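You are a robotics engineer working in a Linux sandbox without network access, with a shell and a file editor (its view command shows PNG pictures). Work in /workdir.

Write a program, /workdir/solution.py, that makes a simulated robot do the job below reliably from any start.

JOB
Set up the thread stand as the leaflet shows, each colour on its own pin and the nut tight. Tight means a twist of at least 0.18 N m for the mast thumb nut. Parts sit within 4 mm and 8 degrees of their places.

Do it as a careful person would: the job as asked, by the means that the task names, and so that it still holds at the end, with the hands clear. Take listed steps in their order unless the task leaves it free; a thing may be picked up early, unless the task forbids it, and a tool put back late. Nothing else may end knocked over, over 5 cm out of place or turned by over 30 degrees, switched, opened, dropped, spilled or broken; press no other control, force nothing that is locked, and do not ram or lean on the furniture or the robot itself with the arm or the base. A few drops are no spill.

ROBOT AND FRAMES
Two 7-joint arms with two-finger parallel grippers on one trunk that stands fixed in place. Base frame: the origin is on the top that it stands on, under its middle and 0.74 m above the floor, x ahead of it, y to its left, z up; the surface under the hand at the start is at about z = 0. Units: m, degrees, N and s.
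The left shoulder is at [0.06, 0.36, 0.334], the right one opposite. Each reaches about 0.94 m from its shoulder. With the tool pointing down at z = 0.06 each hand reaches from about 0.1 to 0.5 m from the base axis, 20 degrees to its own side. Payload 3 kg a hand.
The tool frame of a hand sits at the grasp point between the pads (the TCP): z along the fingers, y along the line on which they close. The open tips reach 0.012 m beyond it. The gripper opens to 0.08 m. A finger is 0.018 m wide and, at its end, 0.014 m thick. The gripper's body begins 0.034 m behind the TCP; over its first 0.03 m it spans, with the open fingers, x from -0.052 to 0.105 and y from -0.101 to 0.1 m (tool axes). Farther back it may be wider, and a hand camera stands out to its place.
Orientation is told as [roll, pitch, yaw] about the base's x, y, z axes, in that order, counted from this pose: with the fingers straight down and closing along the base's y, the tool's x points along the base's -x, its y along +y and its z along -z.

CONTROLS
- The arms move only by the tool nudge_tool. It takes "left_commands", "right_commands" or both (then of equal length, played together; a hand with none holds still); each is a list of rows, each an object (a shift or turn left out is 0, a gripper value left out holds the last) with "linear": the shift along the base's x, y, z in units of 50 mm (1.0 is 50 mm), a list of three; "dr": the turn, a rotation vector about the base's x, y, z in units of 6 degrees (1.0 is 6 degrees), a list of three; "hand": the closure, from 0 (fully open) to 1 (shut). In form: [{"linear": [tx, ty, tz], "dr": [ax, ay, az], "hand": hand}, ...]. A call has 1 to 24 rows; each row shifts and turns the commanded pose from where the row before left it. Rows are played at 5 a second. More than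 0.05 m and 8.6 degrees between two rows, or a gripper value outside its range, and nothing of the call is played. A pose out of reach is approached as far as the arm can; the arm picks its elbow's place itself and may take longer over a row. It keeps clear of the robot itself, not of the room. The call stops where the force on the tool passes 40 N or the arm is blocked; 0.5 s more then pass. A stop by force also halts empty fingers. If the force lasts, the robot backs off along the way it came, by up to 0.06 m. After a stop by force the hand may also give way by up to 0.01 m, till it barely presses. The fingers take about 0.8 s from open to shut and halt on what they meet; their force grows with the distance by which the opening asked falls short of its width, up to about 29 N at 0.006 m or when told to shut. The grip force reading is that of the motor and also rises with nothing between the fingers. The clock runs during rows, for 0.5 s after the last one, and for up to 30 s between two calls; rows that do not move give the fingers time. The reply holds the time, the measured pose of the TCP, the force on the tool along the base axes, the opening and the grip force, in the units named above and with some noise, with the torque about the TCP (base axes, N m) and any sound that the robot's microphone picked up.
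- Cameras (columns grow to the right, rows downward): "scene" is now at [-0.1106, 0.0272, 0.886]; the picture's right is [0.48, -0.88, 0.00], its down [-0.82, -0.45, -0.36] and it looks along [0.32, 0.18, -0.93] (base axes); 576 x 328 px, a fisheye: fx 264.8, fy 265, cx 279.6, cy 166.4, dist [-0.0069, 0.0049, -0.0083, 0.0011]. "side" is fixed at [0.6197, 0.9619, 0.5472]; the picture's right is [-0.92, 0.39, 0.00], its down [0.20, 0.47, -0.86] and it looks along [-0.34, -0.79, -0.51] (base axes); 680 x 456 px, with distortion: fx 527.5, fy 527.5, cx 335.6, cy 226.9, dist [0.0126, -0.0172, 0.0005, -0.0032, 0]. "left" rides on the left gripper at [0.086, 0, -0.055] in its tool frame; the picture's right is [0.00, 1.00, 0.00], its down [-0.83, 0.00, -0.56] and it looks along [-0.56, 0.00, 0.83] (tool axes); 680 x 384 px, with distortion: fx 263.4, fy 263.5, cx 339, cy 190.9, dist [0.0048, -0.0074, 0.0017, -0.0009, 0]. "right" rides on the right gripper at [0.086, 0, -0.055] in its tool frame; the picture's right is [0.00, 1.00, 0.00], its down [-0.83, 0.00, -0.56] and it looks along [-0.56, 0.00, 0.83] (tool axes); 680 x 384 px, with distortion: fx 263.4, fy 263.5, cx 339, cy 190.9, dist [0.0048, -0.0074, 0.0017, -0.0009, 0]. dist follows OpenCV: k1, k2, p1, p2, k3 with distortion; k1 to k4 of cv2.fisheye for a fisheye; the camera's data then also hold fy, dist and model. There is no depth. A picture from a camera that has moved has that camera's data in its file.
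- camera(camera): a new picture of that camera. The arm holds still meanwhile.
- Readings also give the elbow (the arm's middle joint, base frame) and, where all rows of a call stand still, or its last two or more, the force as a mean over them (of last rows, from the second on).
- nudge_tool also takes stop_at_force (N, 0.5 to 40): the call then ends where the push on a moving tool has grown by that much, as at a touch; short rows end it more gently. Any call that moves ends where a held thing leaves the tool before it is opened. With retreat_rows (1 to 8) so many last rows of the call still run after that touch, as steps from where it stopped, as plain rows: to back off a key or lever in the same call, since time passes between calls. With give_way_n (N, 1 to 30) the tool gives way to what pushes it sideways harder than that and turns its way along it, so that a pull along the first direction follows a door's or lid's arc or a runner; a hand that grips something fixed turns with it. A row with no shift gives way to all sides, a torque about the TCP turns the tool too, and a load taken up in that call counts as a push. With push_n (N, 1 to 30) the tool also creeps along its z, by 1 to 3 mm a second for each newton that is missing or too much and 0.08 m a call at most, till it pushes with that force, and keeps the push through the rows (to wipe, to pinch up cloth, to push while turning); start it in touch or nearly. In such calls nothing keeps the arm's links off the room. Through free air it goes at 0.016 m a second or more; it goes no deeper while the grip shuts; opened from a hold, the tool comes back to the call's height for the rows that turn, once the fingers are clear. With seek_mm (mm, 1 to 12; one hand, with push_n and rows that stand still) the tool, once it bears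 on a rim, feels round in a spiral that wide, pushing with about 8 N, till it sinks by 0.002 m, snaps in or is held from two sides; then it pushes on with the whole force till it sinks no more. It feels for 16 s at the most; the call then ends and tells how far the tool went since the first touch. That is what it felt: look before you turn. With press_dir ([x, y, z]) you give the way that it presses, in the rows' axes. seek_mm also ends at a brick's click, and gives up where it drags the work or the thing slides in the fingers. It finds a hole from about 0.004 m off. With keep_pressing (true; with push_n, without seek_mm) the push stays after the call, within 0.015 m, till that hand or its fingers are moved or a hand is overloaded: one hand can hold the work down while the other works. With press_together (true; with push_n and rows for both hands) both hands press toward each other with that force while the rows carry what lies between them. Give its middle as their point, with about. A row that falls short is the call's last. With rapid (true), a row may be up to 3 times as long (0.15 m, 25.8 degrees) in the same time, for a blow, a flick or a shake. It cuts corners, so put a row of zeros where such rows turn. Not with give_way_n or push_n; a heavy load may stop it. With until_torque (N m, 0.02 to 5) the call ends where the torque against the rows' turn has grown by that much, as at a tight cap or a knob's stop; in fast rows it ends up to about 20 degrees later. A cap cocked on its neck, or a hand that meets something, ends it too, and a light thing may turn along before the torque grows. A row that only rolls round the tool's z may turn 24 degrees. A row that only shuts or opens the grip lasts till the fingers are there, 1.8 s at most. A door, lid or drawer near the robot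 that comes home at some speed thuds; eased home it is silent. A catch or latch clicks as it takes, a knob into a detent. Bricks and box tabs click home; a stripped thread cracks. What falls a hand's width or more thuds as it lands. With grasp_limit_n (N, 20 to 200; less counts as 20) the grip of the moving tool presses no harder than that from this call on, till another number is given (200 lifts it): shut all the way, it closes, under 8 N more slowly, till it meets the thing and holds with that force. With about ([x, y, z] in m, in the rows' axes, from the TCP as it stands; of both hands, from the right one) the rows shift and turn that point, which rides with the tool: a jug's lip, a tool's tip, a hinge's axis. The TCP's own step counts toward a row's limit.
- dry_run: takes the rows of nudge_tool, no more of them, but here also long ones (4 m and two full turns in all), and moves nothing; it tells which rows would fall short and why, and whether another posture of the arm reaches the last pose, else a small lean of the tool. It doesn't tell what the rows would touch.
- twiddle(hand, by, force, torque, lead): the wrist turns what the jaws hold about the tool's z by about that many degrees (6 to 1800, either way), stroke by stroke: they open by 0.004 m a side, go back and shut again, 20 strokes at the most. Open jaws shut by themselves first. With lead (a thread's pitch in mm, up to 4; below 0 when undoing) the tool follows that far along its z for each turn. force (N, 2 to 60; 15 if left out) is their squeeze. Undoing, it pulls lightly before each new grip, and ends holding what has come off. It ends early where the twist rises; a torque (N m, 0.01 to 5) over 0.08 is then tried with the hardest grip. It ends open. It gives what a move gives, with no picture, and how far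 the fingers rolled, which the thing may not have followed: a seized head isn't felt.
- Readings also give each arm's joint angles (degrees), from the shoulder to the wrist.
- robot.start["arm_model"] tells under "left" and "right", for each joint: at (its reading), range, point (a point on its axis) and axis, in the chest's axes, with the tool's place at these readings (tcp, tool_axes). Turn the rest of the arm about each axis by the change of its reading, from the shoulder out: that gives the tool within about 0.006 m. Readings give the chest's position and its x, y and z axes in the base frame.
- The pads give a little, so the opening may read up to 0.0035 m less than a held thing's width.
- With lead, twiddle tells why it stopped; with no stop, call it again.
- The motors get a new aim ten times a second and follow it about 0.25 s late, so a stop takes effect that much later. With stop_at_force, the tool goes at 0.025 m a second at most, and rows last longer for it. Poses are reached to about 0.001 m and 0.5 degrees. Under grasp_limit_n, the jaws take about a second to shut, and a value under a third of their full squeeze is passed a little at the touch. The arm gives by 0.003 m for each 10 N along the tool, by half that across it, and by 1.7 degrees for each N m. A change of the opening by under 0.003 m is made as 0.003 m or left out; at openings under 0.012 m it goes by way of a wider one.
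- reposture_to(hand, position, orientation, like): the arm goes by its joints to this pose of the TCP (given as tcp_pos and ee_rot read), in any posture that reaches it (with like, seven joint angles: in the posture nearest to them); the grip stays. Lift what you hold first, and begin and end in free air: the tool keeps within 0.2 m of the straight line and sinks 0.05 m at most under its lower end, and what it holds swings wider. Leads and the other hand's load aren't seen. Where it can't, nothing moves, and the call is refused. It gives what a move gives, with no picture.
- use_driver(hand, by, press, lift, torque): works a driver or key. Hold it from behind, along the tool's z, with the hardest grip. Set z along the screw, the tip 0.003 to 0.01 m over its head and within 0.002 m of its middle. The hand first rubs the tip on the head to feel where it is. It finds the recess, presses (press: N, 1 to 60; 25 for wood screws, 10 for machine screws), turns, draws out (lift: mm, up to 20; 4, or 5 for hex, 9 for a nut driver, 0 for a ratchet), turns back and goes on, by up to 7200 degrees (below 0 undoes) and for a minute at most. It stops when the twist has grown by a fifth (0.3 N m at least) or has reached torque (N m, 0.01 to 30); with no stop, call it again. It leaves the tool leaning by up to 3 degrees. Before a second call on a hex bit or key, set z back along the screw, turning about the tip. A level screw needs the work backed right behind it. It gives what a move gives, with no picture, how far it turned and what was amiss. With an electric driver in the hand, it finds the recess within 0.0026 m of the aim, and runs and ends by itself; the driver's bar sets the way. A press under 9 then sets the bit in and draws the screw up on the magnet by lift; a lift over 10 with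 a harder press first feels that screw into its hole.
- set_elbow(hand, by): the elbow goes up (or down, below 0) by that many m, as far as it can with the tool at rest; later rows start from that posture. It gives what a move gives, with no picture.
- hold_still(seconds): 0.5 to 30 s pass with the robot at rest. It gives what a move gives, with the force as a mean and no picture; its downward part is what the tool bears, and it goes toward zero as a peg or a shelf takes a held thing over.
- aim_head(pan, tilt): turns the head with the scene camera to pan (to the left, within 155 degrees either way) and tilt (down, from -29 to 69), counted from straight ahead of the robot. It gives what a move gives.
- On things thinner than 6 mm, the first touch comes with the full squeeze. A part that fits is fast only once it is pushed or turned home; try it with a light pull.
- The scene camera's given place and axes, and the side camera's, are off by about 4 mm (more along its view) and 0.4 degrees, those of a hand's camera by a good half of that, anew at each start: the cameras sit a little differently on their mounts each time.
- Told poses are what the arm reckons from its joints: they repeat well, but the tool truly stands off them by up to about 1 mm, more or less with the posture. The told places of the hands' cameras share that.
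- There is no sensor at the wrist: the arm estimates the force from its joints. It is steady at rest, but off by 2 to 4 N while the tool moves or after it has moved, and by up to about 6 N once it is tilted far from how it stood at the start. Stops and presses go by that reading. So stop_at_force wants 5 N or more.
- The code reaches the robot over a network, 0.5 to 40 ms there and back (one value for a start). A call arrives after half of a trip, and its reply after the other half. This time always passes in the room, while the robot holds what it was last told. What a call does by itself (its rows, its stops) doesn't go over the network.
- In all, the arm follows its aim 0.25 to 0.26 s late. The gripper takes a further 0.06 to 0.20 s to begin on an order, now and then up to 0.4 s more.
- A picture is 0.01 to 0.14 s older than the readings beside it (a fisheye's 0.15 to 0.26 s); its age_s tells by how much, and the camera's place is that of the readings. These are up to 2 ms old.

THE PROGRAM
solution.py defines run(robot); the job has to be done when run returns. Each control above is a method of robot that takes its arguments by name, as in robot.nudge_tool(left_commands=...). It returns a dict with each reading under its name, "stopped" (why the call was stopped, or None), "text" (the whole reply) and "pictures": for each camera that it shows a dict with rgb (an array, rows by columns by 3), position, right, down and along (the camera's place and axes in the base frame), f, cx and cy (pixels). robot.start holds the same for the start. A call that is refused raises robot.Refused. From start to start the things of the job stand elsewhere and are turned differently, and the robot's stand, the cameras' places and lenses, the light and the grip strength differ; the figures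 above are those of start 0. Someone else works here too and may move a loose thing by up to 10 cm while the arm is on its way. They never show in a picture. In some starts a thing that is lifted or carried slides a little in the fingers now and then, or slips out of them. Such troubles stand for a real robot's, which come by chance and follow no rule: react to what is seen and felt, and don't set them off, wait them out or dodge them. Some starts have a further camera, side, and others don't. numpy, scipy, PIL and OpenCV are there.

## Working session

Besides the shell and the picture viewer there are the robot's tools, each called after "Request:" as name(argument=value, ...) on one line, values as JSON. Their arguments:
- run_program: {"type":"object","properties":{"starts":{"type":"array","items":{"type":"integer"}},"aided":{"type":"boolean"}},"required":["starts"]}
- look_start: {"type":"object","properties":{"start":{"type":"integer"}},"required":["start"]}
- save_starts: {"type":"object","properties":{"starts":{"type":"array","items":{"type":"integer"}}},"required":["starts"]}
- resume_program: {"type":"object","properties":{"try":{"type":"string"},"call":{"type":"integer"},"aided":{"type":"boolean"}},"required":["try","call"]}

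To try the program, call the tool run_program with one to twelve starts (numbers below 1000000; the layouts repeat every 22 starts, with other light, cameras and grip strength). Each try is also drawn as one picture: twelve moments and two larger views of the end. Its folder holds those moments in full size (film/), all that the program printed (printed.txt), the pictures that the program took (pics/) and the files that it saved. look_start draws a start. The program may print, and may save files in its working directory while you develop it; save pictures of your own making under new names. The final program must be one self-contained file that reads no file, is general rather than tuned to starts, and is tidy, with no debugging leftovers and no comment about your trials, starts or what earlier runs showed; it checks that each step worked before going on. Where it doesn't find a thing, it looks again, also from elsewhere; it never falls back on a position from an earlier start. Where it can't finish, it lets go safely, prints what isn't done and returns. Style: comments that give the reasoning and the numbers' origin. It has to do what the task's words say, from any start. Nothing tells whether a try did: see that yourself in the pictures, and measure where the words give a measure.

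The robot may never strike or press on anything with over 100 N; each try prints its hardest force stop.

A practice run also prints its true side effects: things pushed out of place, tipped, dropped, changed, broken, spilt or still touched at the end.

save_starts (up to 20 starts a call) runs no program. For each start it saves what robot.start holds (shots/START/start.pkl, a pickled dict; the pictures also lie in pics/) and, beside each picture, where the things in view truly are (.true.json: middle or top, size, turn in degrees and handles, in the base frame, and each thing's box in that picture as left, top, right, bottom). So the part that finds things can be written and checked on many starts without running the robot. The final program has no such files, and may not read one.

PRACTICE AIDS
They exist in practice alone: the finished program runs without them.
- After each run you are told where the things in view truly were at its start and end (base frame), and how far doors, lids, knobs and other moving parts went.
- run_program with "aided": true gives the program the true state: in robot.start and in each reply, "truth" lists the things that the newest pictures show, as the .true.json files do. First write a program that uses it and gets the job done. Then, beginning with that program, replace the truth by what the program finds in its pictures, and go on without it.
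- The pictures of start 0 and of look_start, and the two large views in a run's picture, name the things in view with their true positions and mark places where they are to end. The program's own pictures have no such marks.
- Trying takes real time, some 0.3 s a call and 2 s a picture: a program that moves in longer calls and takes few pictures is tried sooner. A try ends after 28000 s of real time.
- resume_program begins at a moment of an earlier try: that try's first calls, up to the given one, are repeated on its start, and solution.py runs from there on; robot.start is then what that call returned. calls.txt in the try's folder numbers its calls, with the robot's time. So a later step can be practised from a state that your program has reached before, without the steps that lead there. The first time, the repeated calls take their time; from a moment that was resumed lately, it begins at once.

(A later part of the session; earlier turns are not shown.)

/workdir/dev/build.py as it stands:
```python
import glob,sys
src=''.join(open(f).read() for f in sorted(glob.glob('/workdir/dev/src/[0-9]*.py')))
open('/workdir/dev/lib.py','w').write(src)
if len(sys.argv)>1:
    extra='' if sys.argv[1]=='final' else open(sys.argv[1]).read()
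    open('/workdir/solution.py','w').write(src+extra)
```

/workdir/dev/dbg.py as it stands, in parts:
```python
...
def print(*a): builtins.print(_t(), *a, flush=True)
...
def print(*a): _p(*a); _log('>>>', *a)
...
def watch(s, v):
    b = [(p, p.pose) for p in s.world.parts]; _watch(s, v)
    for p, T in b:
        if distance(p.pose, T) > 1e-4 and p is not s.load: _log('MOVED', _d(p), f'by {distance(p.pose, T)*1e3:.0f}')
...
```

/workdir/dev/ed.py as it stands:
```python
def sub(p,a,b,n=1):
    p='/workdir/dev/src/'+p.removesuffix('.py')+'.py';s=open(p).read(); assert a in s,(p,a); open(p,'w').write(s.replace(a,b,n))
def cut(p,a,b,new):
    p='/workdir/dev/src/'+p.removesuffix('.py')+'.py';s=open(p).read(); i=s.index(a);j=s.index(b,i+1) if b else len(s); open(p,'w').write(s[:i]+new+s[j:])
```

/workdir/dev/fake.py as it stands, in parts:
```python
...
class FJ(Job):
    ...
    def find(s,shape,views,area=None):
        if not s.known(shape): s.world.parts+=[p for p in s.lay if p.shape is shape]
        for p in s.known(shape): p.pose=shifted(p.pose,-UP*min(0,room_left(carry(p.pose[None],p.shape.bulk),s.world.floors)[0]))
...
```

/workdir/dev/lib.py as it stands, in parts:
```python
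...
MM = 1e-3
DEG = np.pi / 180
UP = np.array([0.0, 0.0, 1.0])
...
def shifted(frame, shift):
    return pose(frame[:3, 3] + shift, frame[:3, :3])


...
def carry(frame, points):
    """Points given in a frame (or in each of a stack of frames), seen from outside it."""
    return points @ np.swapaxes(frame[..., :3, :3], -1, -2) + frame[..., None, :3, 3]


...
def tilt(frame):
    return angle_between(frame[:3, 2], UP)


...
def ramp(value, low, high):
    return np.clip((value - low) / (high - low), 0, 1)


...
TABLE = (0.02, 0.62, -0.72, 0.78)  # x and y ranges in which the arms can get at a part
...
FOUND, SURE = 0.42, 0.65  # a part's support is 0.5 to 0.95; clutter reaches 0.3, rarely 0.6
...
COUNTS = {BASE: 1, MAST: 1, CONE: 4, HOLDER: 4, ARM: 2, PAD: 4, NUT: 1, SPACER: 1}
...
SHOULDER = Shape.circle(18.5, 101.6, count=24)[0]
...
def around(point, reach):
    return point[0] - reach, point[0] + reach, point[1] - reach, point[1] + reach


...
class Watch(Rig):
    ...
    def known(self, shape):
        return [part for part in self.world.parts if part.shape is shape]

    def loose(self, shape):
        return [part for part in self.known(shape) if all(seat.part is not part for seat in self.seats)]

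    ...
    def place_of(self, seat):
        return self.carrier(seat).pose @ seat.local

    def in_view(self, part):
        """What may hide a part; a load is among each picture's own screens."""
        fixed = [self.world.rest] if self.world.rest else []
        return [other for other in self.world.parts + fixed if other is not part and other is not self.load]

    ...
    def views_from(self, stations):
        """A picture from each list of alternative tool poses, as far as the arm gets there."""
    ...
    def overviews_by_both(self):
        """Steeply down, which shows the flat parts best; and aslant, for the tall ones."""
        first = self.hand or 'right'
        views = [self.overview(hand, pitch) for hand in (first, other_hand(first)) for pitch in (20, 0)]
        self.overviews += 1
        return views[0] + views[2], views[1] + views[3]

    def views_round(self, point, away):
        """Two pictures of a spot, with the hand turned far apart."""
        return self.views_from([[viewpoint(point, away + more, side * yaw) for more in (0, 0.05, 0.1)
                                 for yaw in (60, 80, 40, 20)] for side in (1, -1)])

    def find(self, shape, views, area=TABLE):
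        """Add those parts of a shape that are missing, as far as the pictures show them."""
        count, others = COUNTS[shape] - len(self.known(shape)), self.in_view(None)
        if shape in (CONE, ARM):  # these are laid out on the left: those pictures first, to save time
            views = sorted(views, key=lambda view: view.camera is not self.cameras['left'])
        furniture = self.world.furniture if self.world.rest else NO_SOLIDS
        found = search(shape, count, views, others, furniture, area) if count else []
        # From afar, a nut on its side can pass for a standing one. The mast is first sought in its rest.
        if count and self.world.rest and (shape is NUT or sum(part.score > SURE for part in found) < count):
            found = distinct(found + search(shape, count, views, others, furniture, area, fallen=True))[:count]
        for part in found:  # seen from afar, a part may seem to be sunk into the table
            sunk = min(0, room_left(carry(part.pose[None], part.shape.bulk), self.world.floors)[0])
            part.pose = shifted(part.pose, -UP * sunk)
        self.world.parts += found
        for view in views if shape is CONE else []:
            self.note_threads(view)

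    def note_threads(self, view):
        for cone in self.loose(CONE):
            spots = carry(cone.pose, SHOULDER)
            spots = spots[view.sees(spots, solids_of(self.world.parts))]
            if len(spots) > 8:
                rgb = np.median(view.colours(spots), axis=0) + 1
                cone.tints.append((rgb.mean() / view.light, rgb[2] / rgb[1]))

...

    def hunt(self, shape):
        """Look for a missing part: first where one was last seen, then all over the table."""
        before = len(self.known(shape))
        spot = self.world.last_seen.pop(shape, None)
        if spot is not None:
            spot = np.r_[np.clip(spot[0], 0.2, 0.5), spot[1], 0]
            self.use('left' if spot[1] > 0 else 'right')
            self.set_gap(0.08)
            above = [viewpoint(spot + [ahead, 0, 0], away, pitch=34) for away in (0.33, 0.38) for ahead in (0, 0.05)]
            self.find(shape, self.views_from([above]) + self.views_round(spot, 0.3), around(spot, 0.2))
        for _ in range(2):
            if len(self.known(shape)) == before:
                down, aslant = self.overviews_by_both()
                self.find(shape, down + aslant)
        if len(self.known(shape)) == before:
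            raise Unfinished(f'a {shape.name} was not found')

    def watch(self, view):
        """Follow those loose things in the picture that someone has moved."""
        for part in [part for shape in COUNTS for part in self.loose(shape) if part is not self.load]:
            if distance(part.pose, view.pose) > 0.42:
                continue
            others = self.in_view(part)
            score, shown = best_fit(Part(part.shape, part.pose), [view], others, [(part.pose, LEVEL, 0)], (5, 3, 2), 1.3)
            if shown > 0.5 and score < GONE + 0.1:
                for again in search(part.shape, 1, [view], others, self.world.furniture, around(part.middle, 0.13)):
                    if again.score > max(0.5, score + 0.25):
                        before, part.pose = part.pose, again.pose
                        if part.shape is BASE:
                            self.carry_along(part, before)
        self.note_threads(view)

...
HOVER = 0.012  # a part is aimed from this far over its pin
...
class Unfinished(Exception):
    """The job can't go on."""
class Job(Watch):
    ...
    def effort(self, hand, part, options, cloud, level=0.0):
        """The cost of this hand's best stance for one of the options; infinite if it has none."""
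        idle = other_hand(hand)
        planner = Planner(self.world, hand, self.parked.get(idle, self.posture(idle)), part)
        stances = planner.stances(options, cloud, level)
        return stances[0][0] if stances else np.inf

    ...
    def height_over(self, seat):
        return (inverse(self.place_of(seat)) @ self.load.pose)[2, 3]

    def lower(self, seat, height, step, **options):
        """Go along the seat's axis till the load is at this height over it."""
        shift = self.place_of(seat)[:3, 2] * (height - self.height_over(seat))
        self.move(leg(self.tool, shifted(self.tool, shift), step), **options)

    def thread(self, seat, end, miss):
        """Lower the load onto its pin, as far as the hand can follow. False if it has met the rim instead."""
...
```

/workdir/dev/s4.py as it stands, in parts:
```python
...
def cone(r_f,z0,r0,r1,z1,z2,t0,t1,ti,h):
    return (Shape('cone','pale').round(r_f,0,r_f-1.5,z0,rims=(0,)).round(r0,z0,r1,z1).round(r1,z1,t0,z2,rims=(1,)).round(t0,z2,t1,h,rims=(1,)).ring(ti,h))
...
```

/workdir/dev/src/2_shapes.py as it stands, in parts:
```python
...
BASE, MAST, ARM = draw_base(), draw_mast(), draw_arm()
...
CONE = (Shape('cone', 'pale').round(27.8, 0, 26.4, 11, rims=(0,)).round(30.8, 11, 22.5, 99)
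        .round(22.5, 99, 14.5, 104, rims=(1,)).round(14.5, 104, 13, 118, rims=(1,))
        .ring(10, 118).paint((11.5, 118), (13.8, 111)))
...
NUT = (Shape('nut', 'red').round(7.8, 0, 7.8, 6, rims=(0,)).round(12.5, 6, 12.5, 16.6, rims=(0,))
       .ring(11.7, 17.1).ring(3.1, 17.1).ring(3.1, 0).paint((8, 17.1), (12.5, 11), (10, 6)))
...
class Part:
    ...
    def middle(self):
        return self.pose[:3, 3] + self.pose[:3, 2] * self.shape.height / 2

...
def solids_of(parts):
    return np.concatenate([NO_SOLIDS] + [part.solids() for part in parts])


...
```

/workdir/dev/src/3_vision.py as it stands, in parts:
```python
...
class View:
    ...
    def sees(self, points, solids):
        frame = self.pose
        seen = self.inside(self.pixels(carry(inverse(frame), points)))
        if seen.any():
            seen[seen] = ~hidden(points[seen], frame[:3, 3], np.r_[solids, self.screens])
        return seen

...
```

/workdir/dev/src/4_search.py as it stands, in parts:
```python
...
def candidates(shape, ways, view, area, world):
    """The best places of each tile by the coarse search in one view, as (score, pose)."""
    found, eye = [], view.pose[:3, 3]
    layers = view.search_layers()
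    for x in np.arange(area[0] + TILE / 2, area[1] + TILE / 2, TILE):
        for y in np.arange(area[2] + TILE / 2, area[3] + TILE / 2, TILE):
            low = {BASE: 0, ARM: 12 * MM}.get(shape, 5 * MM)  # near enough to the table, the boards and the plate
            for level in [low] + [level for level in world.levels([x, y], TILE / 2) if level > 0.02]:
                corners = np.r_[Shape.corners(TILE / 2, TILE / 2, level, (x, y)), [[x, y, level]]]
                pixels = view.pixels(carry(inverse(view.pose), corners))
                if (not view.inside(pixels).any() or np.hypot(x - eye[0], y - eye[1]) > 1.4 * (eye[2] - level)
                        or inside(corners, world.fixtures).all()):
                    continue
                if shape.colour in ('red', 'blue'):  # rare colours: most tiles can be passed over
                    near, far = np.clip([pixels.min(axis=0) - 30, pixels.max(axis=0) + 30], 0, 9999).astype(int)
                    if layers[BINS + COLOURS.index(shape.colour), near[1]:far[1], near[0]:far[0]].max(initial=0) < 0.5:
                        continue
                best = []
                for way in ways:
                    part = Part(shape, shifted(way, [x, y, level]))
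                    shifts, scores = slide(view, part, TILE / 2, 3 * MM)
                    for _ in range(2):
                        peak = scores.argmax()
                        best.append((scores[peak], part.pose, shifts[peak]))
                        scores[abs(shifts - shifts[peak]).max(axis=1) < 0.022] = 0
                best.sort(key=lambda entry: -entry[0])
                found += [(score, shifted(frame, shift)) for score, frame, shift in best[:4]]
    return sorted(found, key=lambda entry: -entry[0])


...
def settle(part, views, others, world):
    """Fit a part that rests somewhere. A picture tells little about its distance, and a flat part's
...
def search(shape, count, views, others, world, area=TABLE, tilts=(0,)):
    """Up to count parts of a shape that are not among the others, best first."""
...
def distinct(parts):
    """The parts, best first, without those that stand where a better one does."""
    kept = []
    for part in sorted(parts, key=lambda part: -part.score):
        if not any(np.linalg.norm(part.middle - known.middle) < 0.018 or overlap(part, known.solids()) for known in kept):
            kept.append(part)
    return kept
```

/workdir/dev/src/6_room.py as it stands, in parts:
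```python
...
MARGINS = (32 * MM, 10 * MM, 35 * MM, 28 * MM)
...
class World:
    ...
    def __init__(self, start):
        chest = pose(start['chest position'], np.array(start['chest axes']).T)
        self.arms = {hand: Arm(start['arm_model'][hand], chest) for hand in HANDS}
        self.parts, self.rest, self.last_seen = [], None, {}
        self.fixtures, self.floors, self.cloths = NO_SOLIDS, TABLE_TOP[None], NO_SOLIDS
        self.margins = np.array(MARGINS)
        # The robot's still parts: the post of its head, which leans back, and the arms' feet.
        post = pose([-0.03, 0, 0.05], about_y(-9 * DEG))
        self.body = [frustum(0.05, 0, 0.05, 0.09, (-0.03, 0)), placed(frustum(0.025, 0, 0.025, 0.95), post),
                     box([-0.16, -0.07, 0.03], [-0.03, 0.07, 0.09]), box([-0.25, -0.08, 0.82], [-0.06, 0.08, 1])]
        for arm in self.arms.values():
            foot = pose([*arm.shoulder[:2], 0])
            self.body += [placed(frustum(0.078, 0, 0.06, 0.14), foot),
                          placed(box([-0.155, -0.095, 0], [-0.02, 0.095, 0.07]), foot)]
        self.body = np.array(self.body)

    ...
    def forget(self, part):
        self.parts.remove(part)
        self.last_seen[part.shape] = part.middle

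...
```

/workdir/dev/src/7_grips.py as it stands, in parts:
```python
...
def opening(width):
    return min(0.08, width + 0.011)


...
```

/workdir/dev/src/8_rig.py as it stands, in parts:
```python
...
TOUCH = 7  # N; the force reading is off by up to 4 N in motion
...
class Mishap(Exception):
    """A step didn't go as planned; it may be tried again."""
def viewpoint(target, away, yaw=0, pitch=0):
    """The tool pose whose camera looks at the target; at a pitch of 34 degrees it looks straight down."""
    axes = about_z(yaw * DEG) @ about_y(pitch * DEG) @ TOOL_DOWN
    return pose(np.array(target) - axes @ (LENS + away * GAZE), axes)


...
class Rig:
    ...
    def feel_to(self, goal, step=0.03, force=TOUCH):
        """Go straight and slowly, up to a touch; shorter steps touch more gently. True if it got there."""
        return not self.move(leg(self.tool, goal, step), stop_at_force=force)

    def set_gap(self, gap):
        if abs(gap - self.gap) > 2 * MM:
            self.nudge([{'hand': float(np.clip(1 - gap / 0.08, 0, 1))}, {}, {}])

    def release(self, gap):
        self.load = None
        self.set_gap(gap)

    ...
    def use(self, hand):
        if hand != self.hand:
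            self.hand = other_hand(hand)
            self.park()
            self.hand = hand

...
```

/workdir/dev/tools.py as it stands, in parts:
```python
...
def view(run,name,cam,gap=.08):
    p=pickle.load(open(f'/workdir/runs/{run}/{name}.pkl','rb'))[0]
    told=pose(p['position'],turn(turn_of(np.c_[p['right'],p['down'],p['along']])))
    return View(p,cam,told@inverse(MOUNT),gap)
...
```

```bash
cd /workdir/dev; cat -n src/9b_job.py; cat dbg.py
```

```text
     1	# ------------------------------------------------------------------- the job
     2	
     3	HOVER = 0.012  # a part is aimed from this far over its pin
     4	# Where to try, in units of a seat's play along the tool's x and y. The camera judges x worst.
     5	MISSES = [(0, 0), (1, 0), (-1, 0), (2, 0), (-2, 0), (0, 1), (0, -1)]
     6	LET_FALL = 6 * MM  # the most that a part is let fall onto the table
     7	GOOD_ENOUGH = 3.3  # the cost of a plan that needs no bettering
     8	TWIST, LEAST_TWIST = 0.3, 0.22  # N m: asked for, and accepted; the job wants 0.18
     9	
    10	Plan = namedtuple('Plan', 'cost way hand part width takes seat goals tips')
    11	
    12	
    13	class Unfinished(Exception):
    14	    """The job can't go on."""
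    15	
    16	
    17	class Job(Watch):
    18	    def __init__(self, robot):
    19	        super().__init__(robot)
    20	        self.tried = Counter()  # a way that has failed gives way to others
    21	        self.tight = False
    22	
    23	    # ---- choosing what to do
    24	
    25	    def effort(self, hand, part, options, cloud, level=0.0):
    26	        """The cost of this hand's best stance for one of the options; infinite if it has none."""
    27	        idle = other_hand(hand)
    28	        planner = Planner(self.world, hand, self.parked.get(idle, self.posture(idle)), part)
    29	        stances = planner.stances(options, cloud, level)
    30	        return stances[0][0] if stances else np.inf
    31	
    32	    def best_plan(self, part, holds, seat, goals, tips=(0,), to_beat=np.inf):
    33	        """The cheapest way to take the part in one of the holds and put it at one of the goal poses."""
    34	        best, (drop, level) = None, (seat.drop, goals[0][2, 3] + seat.entry) if seat else (LET_FALL, 0)
    35	        for cost, hold, width, tools in holds:
    36	            if cost + 1 > to_beat:
    37	                break
    38	            takes = pick_options(self.world, part, tools, width)
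    39	            puts = takes and place_options(self.world, part, goals, hold, width, drop, tips)
    40	            cloud = np.r_[hand_points(width)[::5], carry(inverse(hold), part.shape.bulk)]
    41	            for hand in HANDS if puts else ():
    42	                way = part.shape, *np.round(part.middle[:2] / 0.04), hand, round(cost, 2), width
    43	                total = cost + 1.5 * self.tried[way] + 0.3 * (hand != self.hand) + self.effort(hand, part, takes, cloud)
    44	                if total < to_beat:
    45	                    total += self.effort(hand, part, puts, cloud, level)
    46	                if total < to_beat:
    47	                    best, to_beat = Plan(total, way, hand, part, width, takes, seat, goals, tips), total
    48	        return best
    49	
    50	    def poses_on(self, seat):
    51	        return [self.place_of(seat) @ spin for spin in spins(SPINS.get(seat.shape, 36))]
    52	
    53	    def direct_plan(self, part, seat, to_beat=np.inf):
    54	        holds = grips(part)
    55	        if seat.shape is NUT:  # it is turned about the tool's own axis
    56	            holds = [grip for grip in holds if grip[1][2, 2] < -0.999]
    57	        return self.best_plan(part, holds, seat, self.poses_on(seat), to_beat=to_beat)
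    58	
    59	    def pairs(self, seats):
    60	        """Which loose parts may go to which of these seats."""
    61	        parts = self.loose(seats[0].shape)
    62	        if seats[0].shape is not CONE:
    63	            return [(part, seats[0]) for part in parts]
    64	        which, where = linear_sum_assignment([[thread_misfit(part, seat.name) for seat in seats] for part in parts])
    65	        return [(parts[index], seats[other]) for index, other in zip(which, where)]
    66	
    67	    def choose(self, seats):
    68	        """The easiest part first: that clears the way for the others."""
    69	        best = None
    70	        for part, seat in self.pairs(seats):
    71	            best = self.direct_plan(part, seat, best.cost if best else np.inf) or best
    72	            if best and best.cost < GOOD_ENOUGH:
    73	                break
    74	        for part, seat in self.pairs(seats):
    75	            best = best or self.staging_plan(part, seat)
    76	        if best is None:
    77	            raise Mishap(f'no way is found to take a {seats[0].shape.name}')
    78	        return best
    79	
    80	    def free_spots(self, part):
    81	        """Places on the mast's board or on the bare table beside it, the roomiest first."""
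    82	        base, board = self.known(BASE)[0], self.world.floors[1:]
    83	        spots = np.array([(x, y, 0.0) for x in np.arange(0.2, 0.53, 0.02)
    84	                          for y in np.arange(self.world.rest.pose[1, 3] - 0.08, base.pose[1, 3] + 0.05, 0.02)])
    85	        off_board = plane_distances(spots, board)[:, 0, [0, 1, 3, 4]].max(axis=1)
    86	        spots[:, 2] = np.where(off_board < 0, BOARD_TOP, 0)
    87	        spots = spots[abs(off_board) > part.shape.radius + 0.01]
    88	        room = plane_distances(spots + UP * 4 * MM, self.world.obstacles(part)).max(axis=2).min(axis=1)
    89	        order = np.argsort(-np.minimum(room, 0.1) + 0.1 * np.hypot(spots[:, 0] - 0.38, spots[:, 1]))
    90	        chosen = []
    91	        for spot in spots[order][room[order] > part.shape.radius + 0.015]:
    92	            if all(np.linalg.norm(spot - other) > 0.05 for other in chosen):
    93	                chosen.append(spot)
    94	        return chosen[:6]
    95	
    96	    def staging_plan(self, part, seat):
    97	        """A part that no one grip brings to its seat is first put down elsewhere: stood up, if
    98	        it can be, and else as it lies, in the open."""
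    99	        spots, lying = self.free_spots(part), part.pose
   100	        for spot in spots:
   101	            part.pose = pose(spot)
   102	            onward = self.direct_plan(part, seat)
   103	            part.pose = lying
   104	            plan = onward and self.best_plan(part, grips(part), None, standing_poses(spot), TIPS.get(part.shape, (0,)))
   105	            if plan:
   106	                return plan
   107	        for spot in spots:
   108	            if np.linalg.norm((spot - part.middle)[:2]) > 0.04:
   109	                plan = self.best_plan(part, any_grips(part), None, lying_poses(part, spot))
   110	                if plan:
   111	                    return plan
   112	        return None
   113	
   114	    # ---- taking and putting
   115	
   116	    def take(self, plan):
   117	        """Look from the station and again from just over the part, so that a part that is being
   118	        moved shows as two pictures that disagree; then grip it and lift it."""
   119	        part, planned = plan.part, plan.part.pose
   120	        top = carry(planned, part.shape.bulk)[:, 2].max()
   121	        self.use(plan.hand)
   122	        self.set_gap(opening(plan.width))
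   123	        hold = inverse(planned) @ self.approach(plan.takes, level=top)
   124	        views, above = [], self.tool
   125	        for last in (False, True):
   126	            view = self.look()
   127	            if not views or view.light > 0.4 * views[0].light:  # or else the lens is against a cloth
   128	                views.append(view)
   129	                self.watch(view)
   130	            others = self.in_view(part)
   131	            if distance(part.pose, planned) < 6 * MM and settle(part, views, others, (6, 4, 3, 2))[0] < GONE:
   132	                self.world.forget(part)
   133	                raise Mishap(f'a {part.shape.name} is not where it was')
   134	            tool = part.pose @ hold
   135	            room = room_left(carry(leg(self.tool, tool, 0.015), self.cloud), self.world.obstacles(part)).min()
   136	            if distance(part.pose, planned) > 6 * MM or angle_between(part.pose[:3, 2], planned[:3, 2]) > 6 * DEG or room < 0:
   137	                raise Mishap(f'things have changed round a {part.shape.name}')
   138	            goal = tool if last else between(tool, above, ramp(top + 0.024, tool[2, 3], above[2, 3]))
   139	            if not self.feel_to(goal, 0.01) and distance(self.tool, goal) > 3 * MM:
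   140	                raise Mishap(f'the hand met something on its way down to a {part.shape.name}')
   141	        self.set_gap(0)
   142	        if abs(self.gap - plan.width) > 0.25 * plan.width + 3 * MM:
   143	            self.release(opening(plan.width))
   144	            raise Mishap(f'the jaws did not get hold of a {part.shape.name}')
   145	        self.load, self.grasp = part, centred(part.shape, inverse(part.pose) @ self.tool)
   146	        self.hold = self.grasp
   147	        if not self.feel_to(shifted(self.tool, above[:3, 3] - tool[:3, 3]), force=20):
   148	            raise Mishap(f'the {part.shape.name} does not come free')
   149	
   150	    def put_down(self, goals, tips):
   151	        part, width = self.load, self.gap
   152	        tool = self.approach(place_options(self.world, part, goals, self.hold, width, LET_FALL, tips))
   153	        view = self.look()
   154	        view.screens = np.r_[view.screens, part.solids()]
   155	        self.watch(view)
   156	        if room_left(carry(leg(self.tool, tool, 0.015), self.cloud), self.world.obstacles(part)).min() < 0:
   157	            raise Mishap('the spot is no longer free')
   158	        self.feel_to(shifted(tool, UP * 0.015))
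   159	        self.feel_to(shifted(tool, -UP * 2 * MM), 2 * MM)
   160	        self.release(opening(width))
   161	        if tilt(part.pose) < 30 * DEG:  # it falls square onto its foot
   162	            part.pose = levelled(part.pose)
   163	        part.pose = shifted(part.pose, UP * (lowest(Part(part.shape, goals[0])) + SAG - lowest(part)))
   164	        self.feel_to(shifted(self.tool, UP * 0.03))
   165	
   166	    def aimed(self, seat, end, height, miss=(0, 0)):
   167	        """The tool pose that holds the load at a height over its seat; end tells how it is turned."""
   168	        tool = self.carrier(seat).pose @ at_height(end, seat.local[2, 3] + height) @ self.hold
   169	        across = tool[:3, 1] * [1, 1, 0]
   170	        return shifted(tool, seat.play * (miss[0] * np.cross(UP, across) + miss[1] * across))
   171	
   172	    def look_from_aside(self, seat):
   173	        """The load hides its pin, so the first picture is taken from a step aside."""
   174	        here, solids = self.tool, self.world.obstacles(self.load)
   175	        asides = [shifted(here, here[:3, 1] * [1, 1, 0] * step) for step in (0.03, -0.03, 0.015, -0.015, 0)]
   176	        room = room_left(carry(np.array(asides), self.cloud), solids)
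   177	        self.feel_to(asides[np.minimum(room, 0.01).argmax()])
   178	        view = self.look_at_load()
   179	        self.watch(view)
   180	        self.track(seat, [view])
   181	        self.feel_to(here)
   182	        return view
   183	
   184	    def aim(self, seat, end, aside):
   185	        """Hover over the pin till a picture shows load and pin in line."""
   186	        for _ in range(4):
   187	            hover = self.aimed(seat, end, seat.entry + HOVER)
   188	            if np.linalg.norm((hover - self.tool)[:2, 3]) > 0.015:
   189	                raise Mishap(f'the seat of the {seat.name} has moved')
   190	            if not self.feel_to(at_height(hover, max(hover[2, 3], self.tool[2, 3]))) or not self.feel_to(hover):
   191	                raise Mishap(f'the {seat.name} met something over its seat')
   192	            self.track(seat, [aside, self.look_at_load()])
   193	            if distance(self.aimed(seat, end, seat.entry + HOVER), self.tool) < 2 * MM:
   194	                return
   195	        raise Mishap(f'the {seat.name} does not come to rest over its seat')
   196	
   197	    def height_over(self, seat):
   198	        return (inverse(self.place_of(seat)) @ self.load.pose)[2, 3]
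   199	
   200	    def lower(self, seat, height, step, **options):
   201	        """Go along the seat's axis till the load is at this height over it."""
   202	        shift = self.place_of(seat)[:3, 2] * (height - self.height_over(seat))
   203	        self.move(leg(self.tool, shifted(self.tool, shift), step), **options)
   204	
   205	    def thread(self, seat, end, miss):
   206	        """Lower the load onto its pin, as far as the hand can follow. False if it has met the rim instead."""
   207	        self.feel_to(self.aimed(seat, end, seat.entry + 3 * MM, miss), 3 * MM)
   208	        self.lower(seat, seat.entry - 5 * MM, 2 * MM, stop_at_force=TOUCH)
   209	        if seat.shape is NUT:
   210	            return self.start_thread(seat)
   211	        least = end[2, 3] - seat.local[2, 3]
   212	        if self.height_over(seat) < seat.entry - 2 * MM:  # the tip is in the hole: let it guide the hand
   213	            self.lower(seat, least - MM, 4 * MM, stop_at_force=12, give_way_n=3)
   214	        return self.height_over(seat) < least + 4 * MM
   215	
   216	    def start_thread(self, seat):
   217	        """A light push while it turns centres the nut on the stud's tip and starts the thread."""
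   218	        spare = self.world.arms[self.hand].limits[1, 6] - self.posture(self.hand)[6] - 15 * DEG
   219	        rows = int(np.clip(spare / (12 * DEG), 1, 20))
   220	        self.nudge([{'dr': [0, 0, -2]}] * rows, push_n=5)
   221	        if self.height_over(seat) < seat.entry - seat.lead:
   222	            return True
   223	        self.lower(seat, seat.entry + HOVER, 0.01, stop_at_force=TOUCH)
   224	        self.nudge([{'dr': [0, 0, 2]}] * rows)
   225	        return False
   226	
   227	    def put_on(self, seat, width):
   228	        part = self.load
   229	        options = place_options(self.world, part, self.poses_on(seat), self.hold, width, seat.drop)
   230	        wound_back = (lambda posture: posture[6]) if seat.shape is NUT else None
   231	        tool = self.approach(options, level=self.place_of(seat)[2, 3] + seat.entry, extra_cost=wound_back)
   232	        end = inverse(self.carrier(seat).pose) @ tool @ inverse(self.hold)
   233	        aside = self.look_from_aside(seat)
   234	        for miss in MISSES:
   235	            self.aim(seat, end, aside)
   236	            if self.thread(seat, end, miss):
   237	                break
   238	            print(f'The {seat.name} has met the rim of its seat.')
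   239	        else:
   240	            self.feel_to(shifted(self.tool, UP * HOVER))
   241	            raise Mishap(f'the {seat.name} does not go on')
   242	        self.release(opening(width))
   243	        seat.part = part
   244	        if seat.shape is NUT:
   245	            self.tighten(seat)
   246	        self.check(seat)
   247	
   248	    def tighten(self, seat):
   249	        """Run the nut down stroke by stroke, with the tool on the stud's axis, up to the twist."""
   250	        place = self.place_of(seat)
   251	        height = (inverse(place) @ seat.part.pose)[2, 3] + GRIPS[NUT][0][0] * MM
   252	        self.feel_to(pose(place[:3, 3] + height * place[:3, 2], self.tool[:3, :3]))
   253	        for _ in range(8):  # a call makes about 2.5 turns, and the stud has 6 left
   254	            stopped = self.call('twiddle', hand=self.hand, by=1800, lead=1.0, torque=TWIST) or ''
   255	            slipping = re.search(r'at about ([0-9.]+) N m', stopped)
   256	            self.tight = 'rose to the torque' in stopped or bool(slipping) and float(slipping[1]) >= LEAST_TWIST
   257	            if self.tight or 'nothing' in stopped:
   258	                break
   259	        self.set_gap(0.05)
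   260	
   261	    def check(self, seat):
   262	        """Draw the hand off and see that the part is home; if not, it counts as loose again."""
   263	        part, place = seat.part, self.place_of(seat)
   264	        part.pose = place
   265	        top = place[2, 3] + max(seat.entry, part.shape.height)
   266	        self.feel_to(at_height(self.tool, max(self.tool[2, 3], top + 0.024)), force=12)
   267	        views = [self.look()]
   268	        self.track(seat, views)
   269	        if not self.sits(seat, views):
   270	            views += self.views_round(place[:3, 3], 0.22)
   271	            self.track(seat, views)
   272	            if not self.sits(seat, views):
   273	                seat.part = None
   274	                if part.score < FOUND:
   275	                    self.world.forget(part)
   276	                raise Mishap(f'the {seat.name} is not home')
   277	
   278	    # ---- the whole
   279	
   280	    def set_aside(self):
   281	        """Put the load down on a free spot: standing if the grip allows it, or else as it hangs."""
   282	        part = self.load
   283	        spots = self.free_spots(part)
   284	        for goals, tips in ([(standing_poses(spot), TIPS.get(part.shape, (0,))) for spot in spots]
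   285	                            + [(lying_poses(part, spot), (0,)) for spot in spots]):
   286	            try:
   287	                self.put_down(goals, tips)
   288	            except Mishap as mishap:
   289	                print(f'Elsewhere: {mishap}.')
   290	            if not self.load:
   291	                return
   292	        raise Unfinished(f'there is nowhere to put the {part.shape.name}')
   293	
   294	    def deliver(self, plan):
   295	        for tries_left in (2, 1, 0):
   296	            try:
   297	                return self.put_on(plan.seat, plan.width) if plan.seat else self.put_down(plan.goals, plan.tips)
   298	            except Mishap as mishap:
   299	                if not self.load or not tries_left:
   300	                    raise
   301	                print(f'Once more: {mishap}.')
   302	        return None
   303	
   304	    def do_step(self, seats):
   305	        for _ in range(6 + 4 * len(seats)):
   306	            wanting = [seat for seat in seats if seat.part is None]
   307	            if not wanting:
   308	                return
   309	            try:
   310	                if not self.loose(wanting[0].shape):
   311	                    self.hunt(wanting[0].shape)
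   312	                plan = self.choose(wanting)
   313	                self.tried[plan.way] += 1
   314	                self.take(plan)
   315	                self.deliver(plan)
   316	            except Mishap as mishap:
   317	                print(f'Once more: {mishap}.')
   318	                if self.load:
   319	                    self.set_aside()
   320	        if any(seat.part is None for seat in seats):
   321	            raise Unfinished('the tries are used up')
   322	
   323	    def do(self):
   324	        self.survey()
   325	        for seats in self.steps:
   326	            self.do_step(seats)
   327	
   328	    def finish(self):
   329	        """Let go of any load, get both hands clear, and say what isn't done."""
   330	        for action in (self.set_aside, self.park):
   331	            try:
   332	                if self.load or action == self.park:
   333	                    action()
   334	            except (Unfinished, Mishap) as reason:
   335	                print(f'At the end: {reason}.')
   336	        left = [seat.name for seat in self.seats if seat.part is None] + ['tightening the nut'] * (not self.tight)
   337	        print(f'Not done: {", ".join(left)}.' if left else 'The thread stand is set up, and its nut is tight.')
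   338	
   339	
   340	def run(robot):
   341	    job = Job(robot)
   342	    try:
   343	        job.do()
   344	    except (Unfinished, Mishap) as reason:
   345	        print(f'Stopping: {reason}.')
   346	    job.finish()


# ======== DEBUG ========
import pickle, time, builtins, traceback
np.set_printoptions(precision=1, suppress=True, linewidth=200)
_J = []
def _t(): return f"[{_J[0].readings['time_s']:6.1f} {time.process_time():4.0f} c{_N[0]} p{_N[1]}]"
_N = [0, 0]
def print(*a): builtins.print(_t(), *a, flush=True)
def _log(*a):
    with open('log.txt', 'a') as f: builtins.print(_t(), *a, file=f)
_p = print
def print(*a): _p(*a); _log('>>>', *a)
def _d(p): return f"{p.shape.name} {p.pose[:3,3]*1e3} tilt {tilt(p.pose)/DEG:.1f} yaw {heading(p.pose)/DEG:.1f} s{p.score:.2f}"
def _rooms(s, qs): return ((s.world.self_room(s.hand, qs, s.posture(other_hand(s.hand))).min(axis=1)+s.world.margins-MARGINS)*1e3).round()
def _keep(s, q, what):
    with open('postures.pkl', 'ab') as f: pickle.dump((s.hand, q, s.posture(other_hand(s.hand)), s.gap, what), f)
_call = Rig.call
def call(s, control, **k):
    t = s.readings['time_s']; q = s.posture(s.hand); _N[0] += 1
    try: r = _call(s, control, **k)
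    except Mishap as e:
        like = np.radians(k['like']) * s.world.arms[s.hand].signs if 'like' in k else q
        _log('REFUSED', control, s.hand, str(e)[25:], np.array(k.get('position', [0]))*1e3, 'q', np.degrees(like).round(), 'rooms', _rooms(s, strides(q, like, .2))); _keep(s, like, 'refused'); raise
    x = ''
    if control == 'reposture_to':
        like = np.radians(k['like']) * s.world.arms[s.hand].signs
        x = f"dq {np.degrees(like-q).round()} err {np.degrees(abs(like-s.posture(s.hand)).max()):.1f} rooms {_rooms(s, strides(q, like, .2))}"
    else: x = ' '.join(f'{a}={b}' for a, b in k.items() if 'commands' not in a)
    R = s.readings; _keep(s, s.posture(s.hand), 'ok')
    if 'short' in R['text'] or 'reach' in R['text']: _log('SHORT', 'q', np.degrees(s.posture(s.hand)).round(), _rooms(s, s.posture(s.hand)[None]), [l for l in R['text'].split('\n') if 'short' in l or 'reach' in l]); _keep(s, s.posture(s.hand), 'short')
    _log(f"  {control[:5]} {s.hand[0]} {R['time_s']-t:.1f}s {s.tool[:3,3]*1e3} {np.array(R[s.hand+'_ee_rot'])} F{np.array(R[s.hand+'_ft_force'])} gap {s.gap*1e3:.1f} {x}", (r or '')[:200 if control == 'twiddle' else 70], *re.findall(r'heard.*', R['text']))
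    return r
Rig.call = call
_look = Rig.look
def look(s):
    rep = s.robot.camera(camera=s.hand); _N[1] += 1; _N[0] += 1
    pic = rep['pictures'][s.hand]
    v = View(pic, s.cameras[s.hand], s.tool, s.gap); v.n = _N[1]
    with open('looks.pkl', 'ab') as f:
        pickle.dump(dict(n=_N[1], hand=s.hand, tool=s.tool, gap=s.gap, offset=v.camera.offset, gains=v.camera.gains, pic={a: b for a, b in pic.items() if a != 'rgb'},
                     parts=[(p.shape.name, p.pose, p is s.load) for p in s.world.parts], hold=s.hold, truth=rep.get('truth')), f)
    _log('  look', _N[1]); s._truth = rep.get('truth')
    return v
Rig.look = look
def _err(s, p):
    ts = [t for t in (s._truth or []) if p.shape.name.split()[-1] == t['name'].split()[-1]]
    if not ts: return ''
    m = p.middle if p.shape is not BASE else p.pose[:3, 3] + UP * .045
    t = min(ts, key=lambda t: np.linalg.norm(m - t['centre']))
    return f"ERR {(m - t['centre'])*1e3} tt {t['tilt']} ty {t['yaw']}"
def _wrap(cls, name, after):
    old = getattr(cls, name)
    def new(s, *a, **k):
        r = old(s, *a, **k); after(s, r, *a); return r
    setattr(cls, name, new)
_wrap(Watch, 'survey', lambda s, r: [_log('SURVEY', _d(p), np.median(p.tints, axis=0)*100 if p.tints else '') for p in s.world.parts] and print('survey', len(s.world.parts), 'parts'))
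_wrap(Watch, 'calibrate', lambda s, r, v: v and _log('CAL', v[0].camera.offset[:3]*1e3, v[0].camera.offset[3:]/DEG*10, _d(s.known(BASE)[0])))
_wrap(Watch, 'track', lambda s, r, seat, v: _log('TRACK', [x.n for x in v], _d(s.known(BASE)[0]), _err(s, s.known(BASE)[0]), '|', _d(s.known(MAST)[0]) + _err(s, s.known(MAST)[0]) if seat.carrier is MAST else ''))
_wrap(Watch, 'look_at_load', lambda s, r: _log('LOAD', r.n, f'{s.load.score:.2f}', 'hold', s.hold[:3,3]*1e3, turn_of(s.hold[:3,:3].T @ s._h0[:3,:3])/DEG, 'moved', (inverse(s.hold)[:3,3]-inverse(s._h0)[:3,3])*1e3, _err(s, s.load)))
_wrap(Watch, 'sits', lambda s, r, seat, v: _log('SITS', r, [x.n for x in v], _d(seat.part), 'off', (inverse(s.place_of(seat)) @ _F[0])[:3,3]*1e3, _err(s, seat.part)))
_wrap(Job, 'choose', lambda s, r, seats: _log('PLAN', r.hand, _d(r.part), '->', r.seat.name if r.seat else 'STAGE', f'cost {r.cost:.1f}'))
_wrap(Job, 'thread', lambda s, r, seat, *a: _log('THREAD', r, f'height {s.height_over(seat)*1e3:.1f} entry {seat.entry*1e3:.0f}'))
def _took(s, r, plan): s._h0 = s.hold; _log('TOOK', _d(s.load), f'gap {s.gap*1e3:.1f} lean {180-tilt(s.hold)/DEG:.0f}')
_wrap(Job, 'take', _took)
_watch = Watch.watch
def watch(s, v):
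    b = [(p, p.pose) for p in s.world.parts]; _watch(s, v)
    for p, T in b:
        if distance(p.pose, T) > 1e-4 and p is not s.load: _log('MOVED', _d(p), f'by {distance(p.pose, T)*1e3:.0f}')
Watch.watch = watch
_F = [None]; _bf = best_fit
def best_fit(part, *a, **k):
    r = _bf(part, *a, **k); _F[0] = part.pose; return r
_init = Rig.__init__
def init(s, robot): _init(s, robot); _J[:] = [s]
Rig.__init__ = init
_run = run
def run(robot):
    try: _run(robot)
    except Exception: print(traceback.format_exc())
    print('END')
```

```bash
cd /workdir/dev; python3 - <<'EOF'
from ed import *
cut('9a_watch', "        count, others = COUNTS[shape] - len(self.known(shape)), self.in_view(None)", "        for part in found:  # seen from afar", '''        count, others, found = COUNTS[shape] - len(self.known(shape)), self.in_view(None), []
        if shape in (CONE, ARM):  # these are laid out on the left: those pictures first, to save time
            views = sorted(views, key=lambda view: view.camera is not self.cameras['left'])
        # The mast is first sought in its rest, and a leaning part only near where one was lost.
        for tilts in filter(None, [(0,), self.world.rest and FALLEN.get(shape), area != TABLE and LEANING.get(shape)]):
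            doubt = shape is NUT and tilts is FALLEN[NUT]  # from afar, a nut on its side passes for a standing one
            if count and (doubt or sum(part.score > SURE for part in found) < count):
                found = distinct(found + search(shape, count, views, others, self.world, area, tilts))[:count]
        if found and shape in self.world.lost:
            found[0].tints = self.world.lost.pop(shape).tints
''')
sub('9a_watch', "        for cone in self.loose(CONE):\n            spots = carry(cone.pose, SHOULDER)\n            spots = spots[view.sees(spots, solids_of(self.world.parts))]\n            if len(spots) > 8:",
 "        for cone in self.loose(CONE):\n            spots = carry(cone.pose, SHOULDER)\n            spots = spots[view.sees(spots, solids_of(self.world.parts))]\n            if len(spots) > 8 and tilt(cone.pose) < 20 * DEG:")
cut('9a_watch', "        before = len(self.known(shape))\n        spot = self.world.last_seen", "        for _ in range(2):\n            if len(self.known(shape)) == before:", '''        before = len(self.known(shape))
        if shape in self.world.lost:
            spot = self.world.lost[shape].middle * [1, 1, 0]
            spot[0] = np.clip(spot[0], 0.2, 0.5)
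            self.use('left' if spot[1] > 0 else 'right')
            self.set_gap(0.08)
            above = [viewpoint(spot + [ahead, 0, 0], away, pitch=34) for away in (0.33, 0.38) for ahead in (0, 0.05)]
            self.find(shape, self.views_from([above]) + self.views_round(spot, 0.3), around(spot, 0.2))
''')
sub('9a_watch', "others, self.world.furniture, around(part.middle, 0.13))", "others, self.world, around(part.middle, 0.13))")
sub('6_room', "self.parts, self.rest, self.last_seen = [], None, {}", "self.parts, self.rest, self.lost = [], None, {}")
sub('6_room', "self.last_seen[part.shape] = part.middle", "self.lost[part.shape] = part")
sub('9b_job', "settle(part, views, others, (6, 4, 3, 2))[0]", "settle(part, views, others, self.world)[0]")
sub('9b_job', '''        if self.height_over(seat) < seat.entry - 2 * MM:  # the tip is in the hole: let it guide the hand
            self.lower(seat, least - MM, 4 * MM, stop_at_force=12, give_way_n=3)
''', '''        for options in ({'stop_at_force': TOUCH}, {'stop_at_force': 12, 'give_way_n': 3}):  # if it binds, the pin guides the hand
            if least + 2 * MM < self.height_over(seat) < seat.entry - 2 * MM:
                self.lower(seat, least - MM, 4 * MM, **options)
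''')
sub('9b_job', '''                total = cost + 1.5 * self.tried[way] + 0.3 * (hand != self.hand) + self.effort(hand, part, takes, cloud)
''', '''                across = ramp(part.middle[1] * (1 if hand == 'right' else -1), 0.05, 0.35)  # into the other arm's half
                total = cost + 1.5 * self.tried[way] + 0.3 * (hand != self.hand) + 3 * across
                if total < to_beat:
                    total += self.effort(hand, part, takes, cloud)
''')
sub('9b_job', '''                if not self.loose(wanting[0].shape):
                    self.hunt(wanting[0].shape)
''', '''                self.world.margins[:] = MARGINS
                shape = wanting[0].shape
                # The cones' colours are told apart by comparing all four.
                while shape in self.world.lost or len(self.loose(shape)) < (len(wanting) if shape is CONE else 1):
                    self.hunt(shape)
''')
sub('9b_job', '''    def put_on(self, seat, width):
        part = self.load
''', '''    def bring(self, seat):
        """Take the load to its seat and lower it on."""
        part = self.load
''')
sub('9b_job', '''            if self.thread(seat, end, miss):
                break
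            print(f'The {seat.name} has met the rim of its seat.')
        else:
            self.feel_to(shifted(self.tool, UP * HOVER))
            raise Mishap(f'the {seat.name} does not go on')
        self.release(opening(width))
        seat.part = part
''', '''            if self.thread(seat, end, miss):
                return
            print(f'The {seat.name} has met the rim of its seat.')
        self.feel_to(shifted(self.tool, UP * HOVER))
        raise Mishap(f'the {seat.name} does not go on')

    def put_on(self, seat, width):
        part = self.load
        try:
            self.bring(seat)
        except Mishap as mishap:
            if self.load or np.linalg.norm((part.pose - self.place_of(seat))[:2, 3]) > 0.008 or seat.shape is NUT:
                raise
            print(f'It may have fallen into place: {mishap}.')
            self.world.parts.append(self.world.lost.pop(part.shape))
        self.release(opening(width))
        seat.part = part
''')
EOF
python3 build.py; python3 build.py dbg.py; python3 -c "import lib"; cat tools.py | head -70; cat fake.py | head -90
```

```text
import pickle,sys,time
sys.path.insert(0,'/workdir/dev');sys.path.insert(0,'/workdir')
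from lib import *
from mont import mont
np.set_printoptions(precision=1,suppress=True,linewidth=170)
MOUNT=pose([.086,0,-.055],turn(turn_of(np.c_[[0,1,0],[-.83,0,-.56],[-.56,0,.83]])))
def view(run,name,cam,gap=.08):
    p=pickle.load(open(f'/workdir/runs/{run}/{name}.pkl','rb'))[0]
    told=pose(p['position'],turn(turn_of(np.c_[p['right'],p['down'],p['along']])))
    return View(p,cam,told@inverse(MOUNT),gap)
def P(shape,x,y,z=0,yaw=0): return Part(shape,pose(np.array([x,y,z])*MM,about_z(yaw*DEG)))
def desc(p): return f"{p.shape.name} {(p.pose[:3,3]*1e3)} tilt {tilt(p.pose)/DEG:.1f} yaw {heading(p.pose)/DEG:.1f}"
def overlay(v,parts,others=(),size=330,crop=True):
    uvs=[];cols=[]
    for p in parts:
        pts,n,off,cl,sh=matches(p,v,2,in_the_way(p,v,list(others)+list(parts)))
        if len(pts): uvs.append(v.pixels(carry(inverse(v.pose),pts)));cols+= [(0,255,0) if c>.5 and abs(o)<.8 else (0,0,255) for o,c in zip(off,cl)]
    uv=np.concatenate(uvs) if uvs else np.zeros((0,2))
    if crop and len(uv):
        c=(uv.min(0)+uv.max(0))/2; sc=size/((uv.max(0)-uv.min(0)).max()*1.15+10); sz=(size,size)
    else: c=np.array([340,192]);sc=1;sz=(680,384)
    A=np.array([[-sc,0,sz[0]/2+sc*c[0]],[0,-sc,sz[1]/2+sc*c[1]]])
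    im=cv2.warpAffine(np.clip(v.image,0,255).astype(np.uint8)[...,::-1].copy(),A,sz,flags=cv2.INTER_CUBIC)
    for a,col in zip(uv@A[:,:2].T+A[:,2],cols): cv2.circle(im,tuple(np.round(a*16).astype(int)),16 if crop else 8,col,-1,cv2.LINE_AA,4)
    return im
def save(ims,cols,labels=None): mont(ims,cols,'/workdir/pics/m.png',labels)
import glob,re
SH={s.name:s for s in (BASE,MAST,ARM,PAD,HOLDER,CONE,SPACER,NUT)}
class Run:
    """Looks of a try made with dbg.py: r=Run('016_start4'); v,parts,load,L=r[19]"""
    def __init__(s,name):
        s.dir=glob.glob(f'/workdir/runs/{name}*')[0];s.L={};f=open(s.dir+'/looks.pkl','rb')
        try:
            while True: l=pickle.load(f);s.L[l['n']]=l
        except EOFError: pass
        s.files=sorted((p for p in glob.glob(s.dir+'/pics/*.png') if not p.split('/')[-1].startswith('000')),key=lambda p:int(p.split('/')[-1].split('_')[0]));s.cams={h:Camera() for h in HANDS}
    def __getitem__(s,n):
        l=s.L[n];cam=s.cams[l['hand']];cam.offset=l['offset'].copy();cam.gains=l['gains']
        v=View(dict(l['pic'],rgb=cv2.imread(s.files[n-1])[...,::-1].copy()),cam,l['tool'],l['gap']);v.n=n
        parts=[Part(SH[a],p) for a,p,_ in l['parts']];load=next((p for p,x in zip(parts,l['parts']) if x[2]),None)
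        return v,parts,load,l
"""Kinematic stand-in for the robot + perfect perception: tests planning only."""
from tools import *
import lib
from truth import truth
SH={s.name:s for s in (BASE,MAST,ARM,PAD,HOLDER,CONE,SPACER,NUT)}
class Fake:
    class Refused(Exception): pass
    def __init__(s,n):
        s.start=pickle.load(open(f'/workdir/shots/{n}/start.pkl','rb'));s.w=World(s.start);s.r=dict(s.start);s.log=[]
        s.q={h:np.radians(s.r[h+'_joint angles'])*s.w.arms[h].signs for h in HANDS};s.nsw=0;s.calls=0
    def tool(s,h): return pose(s.r[h+'_tcp_pos'],Rotation.from_euler('xyz',s.r[h+'_ee_rot'],degrees=True).as_matrix()@TOOL_DOWN)
    def put(s,h,T):
        s.r=dict(s.r);s.r['stopped']=None;s.r[h+'_tcp_pos']=T[:3,3];s.r[h+'_ee_rot']=Rotation.from_matrix(T[:3,:3]@TOOL_DOWN).as_euler('xyz',degrees=True)
        s.r[h+'_joint angles']=np.degrees(s.q[h]*s.w.arms[h].signs);s.calls+=1;return s.r
    def nudge_tool(s,**k):
        h='left' if 'left_commands' in k else 'right';T=s.tool(h);rows=k[h+'_commands'];assert len(rows)<=24
        for r in rows:
            d=np.array(r.get('linear',[0,0,0]))*.05;w=np.array(r.get('dr',[0,0,0]))*6*DEG
            assert np.linalg.norm(d)<=.05 and (np.linalg.norm(w)<8.6*DEG or 'push_n' in k),r
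            T=pose(T[:3,3]+d,turn(w)@T[:3,:3]);q,ok=s.w.arms[h].solve(s.q[h][None],T,rounds=4);s.q[h]=q[0]
            if not ok[0]: print('   !! unreachable',h,T[:3,3]*1e3,np.degrees(q[0]))
            if 'hand' in r: s.r=dict(s.r);s.r[h+'_finger_gap']=.08*(1-r['hand']) if r['hand']<1 else s.width
        return s.put(h,T)
    def hold_still(s,seconds): return s.r
    def twiddle(s,**k): return dict(s.r,stopped='rose to the torque')
    def dry_run(s,**k): return {'text':'ok'}
    def reposture_to(s,hand,position,orientation,like):
        s.q[hand]=np.radians(like)*s.w.arms[hand].signs;s.nsw+=1;return s.put(hand,s.w.arms[hand].tools(s.q[hand][None])[0])
class FJ(Job):
    def __init__(s,n):
        super().__init__(Fake(n));s.n=n;s.lay=[Part(SH[a],p) for a,p in pickle.load(open(f'/tmp/lay{n%22}.pkl','rb')) if a!='mast']
        m=[t for t in truth(n%22) if 'mast' in t['name']][0];s.lay.append(Part(MAST,pose([*m['centre'][:2],.008],about_z(m['yaw']*DEG))))
        for p in s.lay:
            p.score=1
            if tilt(p.pose)<14*DEG: p.pose=levelled(p.pose)
        s.line=''
    def look(s):
        class V: camera=s.cameras[s.hand];screens=np.zeros((0,18,4))
        return V()
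    def find(s,shape,views,area=None):
        if not s.known(shape): s.world.parts+=[p for p in s.lay if p.shape is shape]
        for p in s.known(shape): p.pose=shifted(p.pose,-UP*min(0,room_left(carry(p.pose[None],p.shape.bulk),s.world.floors)[0]))
    def calibrate(s,v): pass
    def watch(s,v): pass
    def track(s,a,b): pass
    def look_at_load(s): return s.look()
    def sits(s,a,b): return True
    def choose(s,seats):
        try: return super().choose(seats)
        except Mishap as e:
            for p,seat in s.pairs(seats):
                print('   NOWAY',desc(p),'rel mast',(p.pose[:2,3]-s.world.rest.pose[:2,3])*1e3)
                pickle.dump((s.world,s.parked,p,seat),open(f'/tmp/noway{s.n}{p.shape.name[:3]}.pkl','wb'))
                p.pose=pose([*s.free_spots(p)[0]]);return super().choose(seats)
    def take(s,plan):
        s.robot.width=plan.width;t=time.process_time();n=s.robot.nsw
        super().take(plan)
        s.line+=f" {plan.part.shape.name[:3]}{'' if plan.seat else '*'}{plan.hand[0].upper()}{plan.cost:.1f}"+(f"/{(180-tilt(s.hold)/DEG):.0f}" if tilt(s.hold)<177*DEG else '')
lib.settle=lambda *a,**k:(1,1)
import builtins
lib.print=lambda t:None if t.endswith('is on.') else builtins.print('  ',t)
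if __name__=='__main__':
  for n in map(int,sys.argv[1:]):
    t=time.process_time();j=FJ(n)
    try: j.do();j.park()
    except (Mishap,Unfinished) as e: print('  FAIL',e)
    print(n,j.line,'| swings',j.robot.nsw,'calls',j.robot.calls,f'{time.process_time()-t:.0f}s',flush=True)
```

```bash
cd /workdir/dev; python3 - <<'EOF'
from ed import *
cut('9a_watch', "    def hunt(self, shape):", "    def watch(self, view):", '''    def hunt(self, shape, wanted):
        """Look for a part where it was lost; and all over the table, if fewer are at hand than are wanted."""
        if shape in self.world.lost:
            spot = self.world.lost[shape].middle * [1, 1, 0]
            spot[0] = np.clip(spot[0], 0.2, 0.5)
            self.use('left' if spot[1] > 0 else 'right')
            self.set_gap(0.08)
            above = [viewpoint(spot + [ahead, 0, 0], away, pitch=34) for away in (0.33, 0.38) for ahead in (0, 0.05)]
            self.find(shape, self.views_from([above]) + self.views_round(spot, 0.3), around(spot, 0.2))
        for _ in range(2):
            if len(self.loose(shape)) < wanted:
                down, aslant = self.overviews_by_both()
                self.find(shape, down + aslant)
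        if len(self.loose(shape)) < wanted:
            raise Unfinished(f'a {shape.name} was not found')

''')
sub('9b_job', '''                shape = wanting[0].shape
                # The cones' colours are told apart by comparing all four.
                while shape in self.world.lost or len(self.loose(shape)) < (len(wanting) if shape is CONE else 1):
                    self.hunt(shape)
''', '''                shape = wanting[0].shape
                self.hunt(shape, len(wanting) if shape is CONE else 1)  # the colours are told apart by comparing them
''')
EOF
python3 build.py; python3 build.py dbg.py
```

```text
(no output)
```

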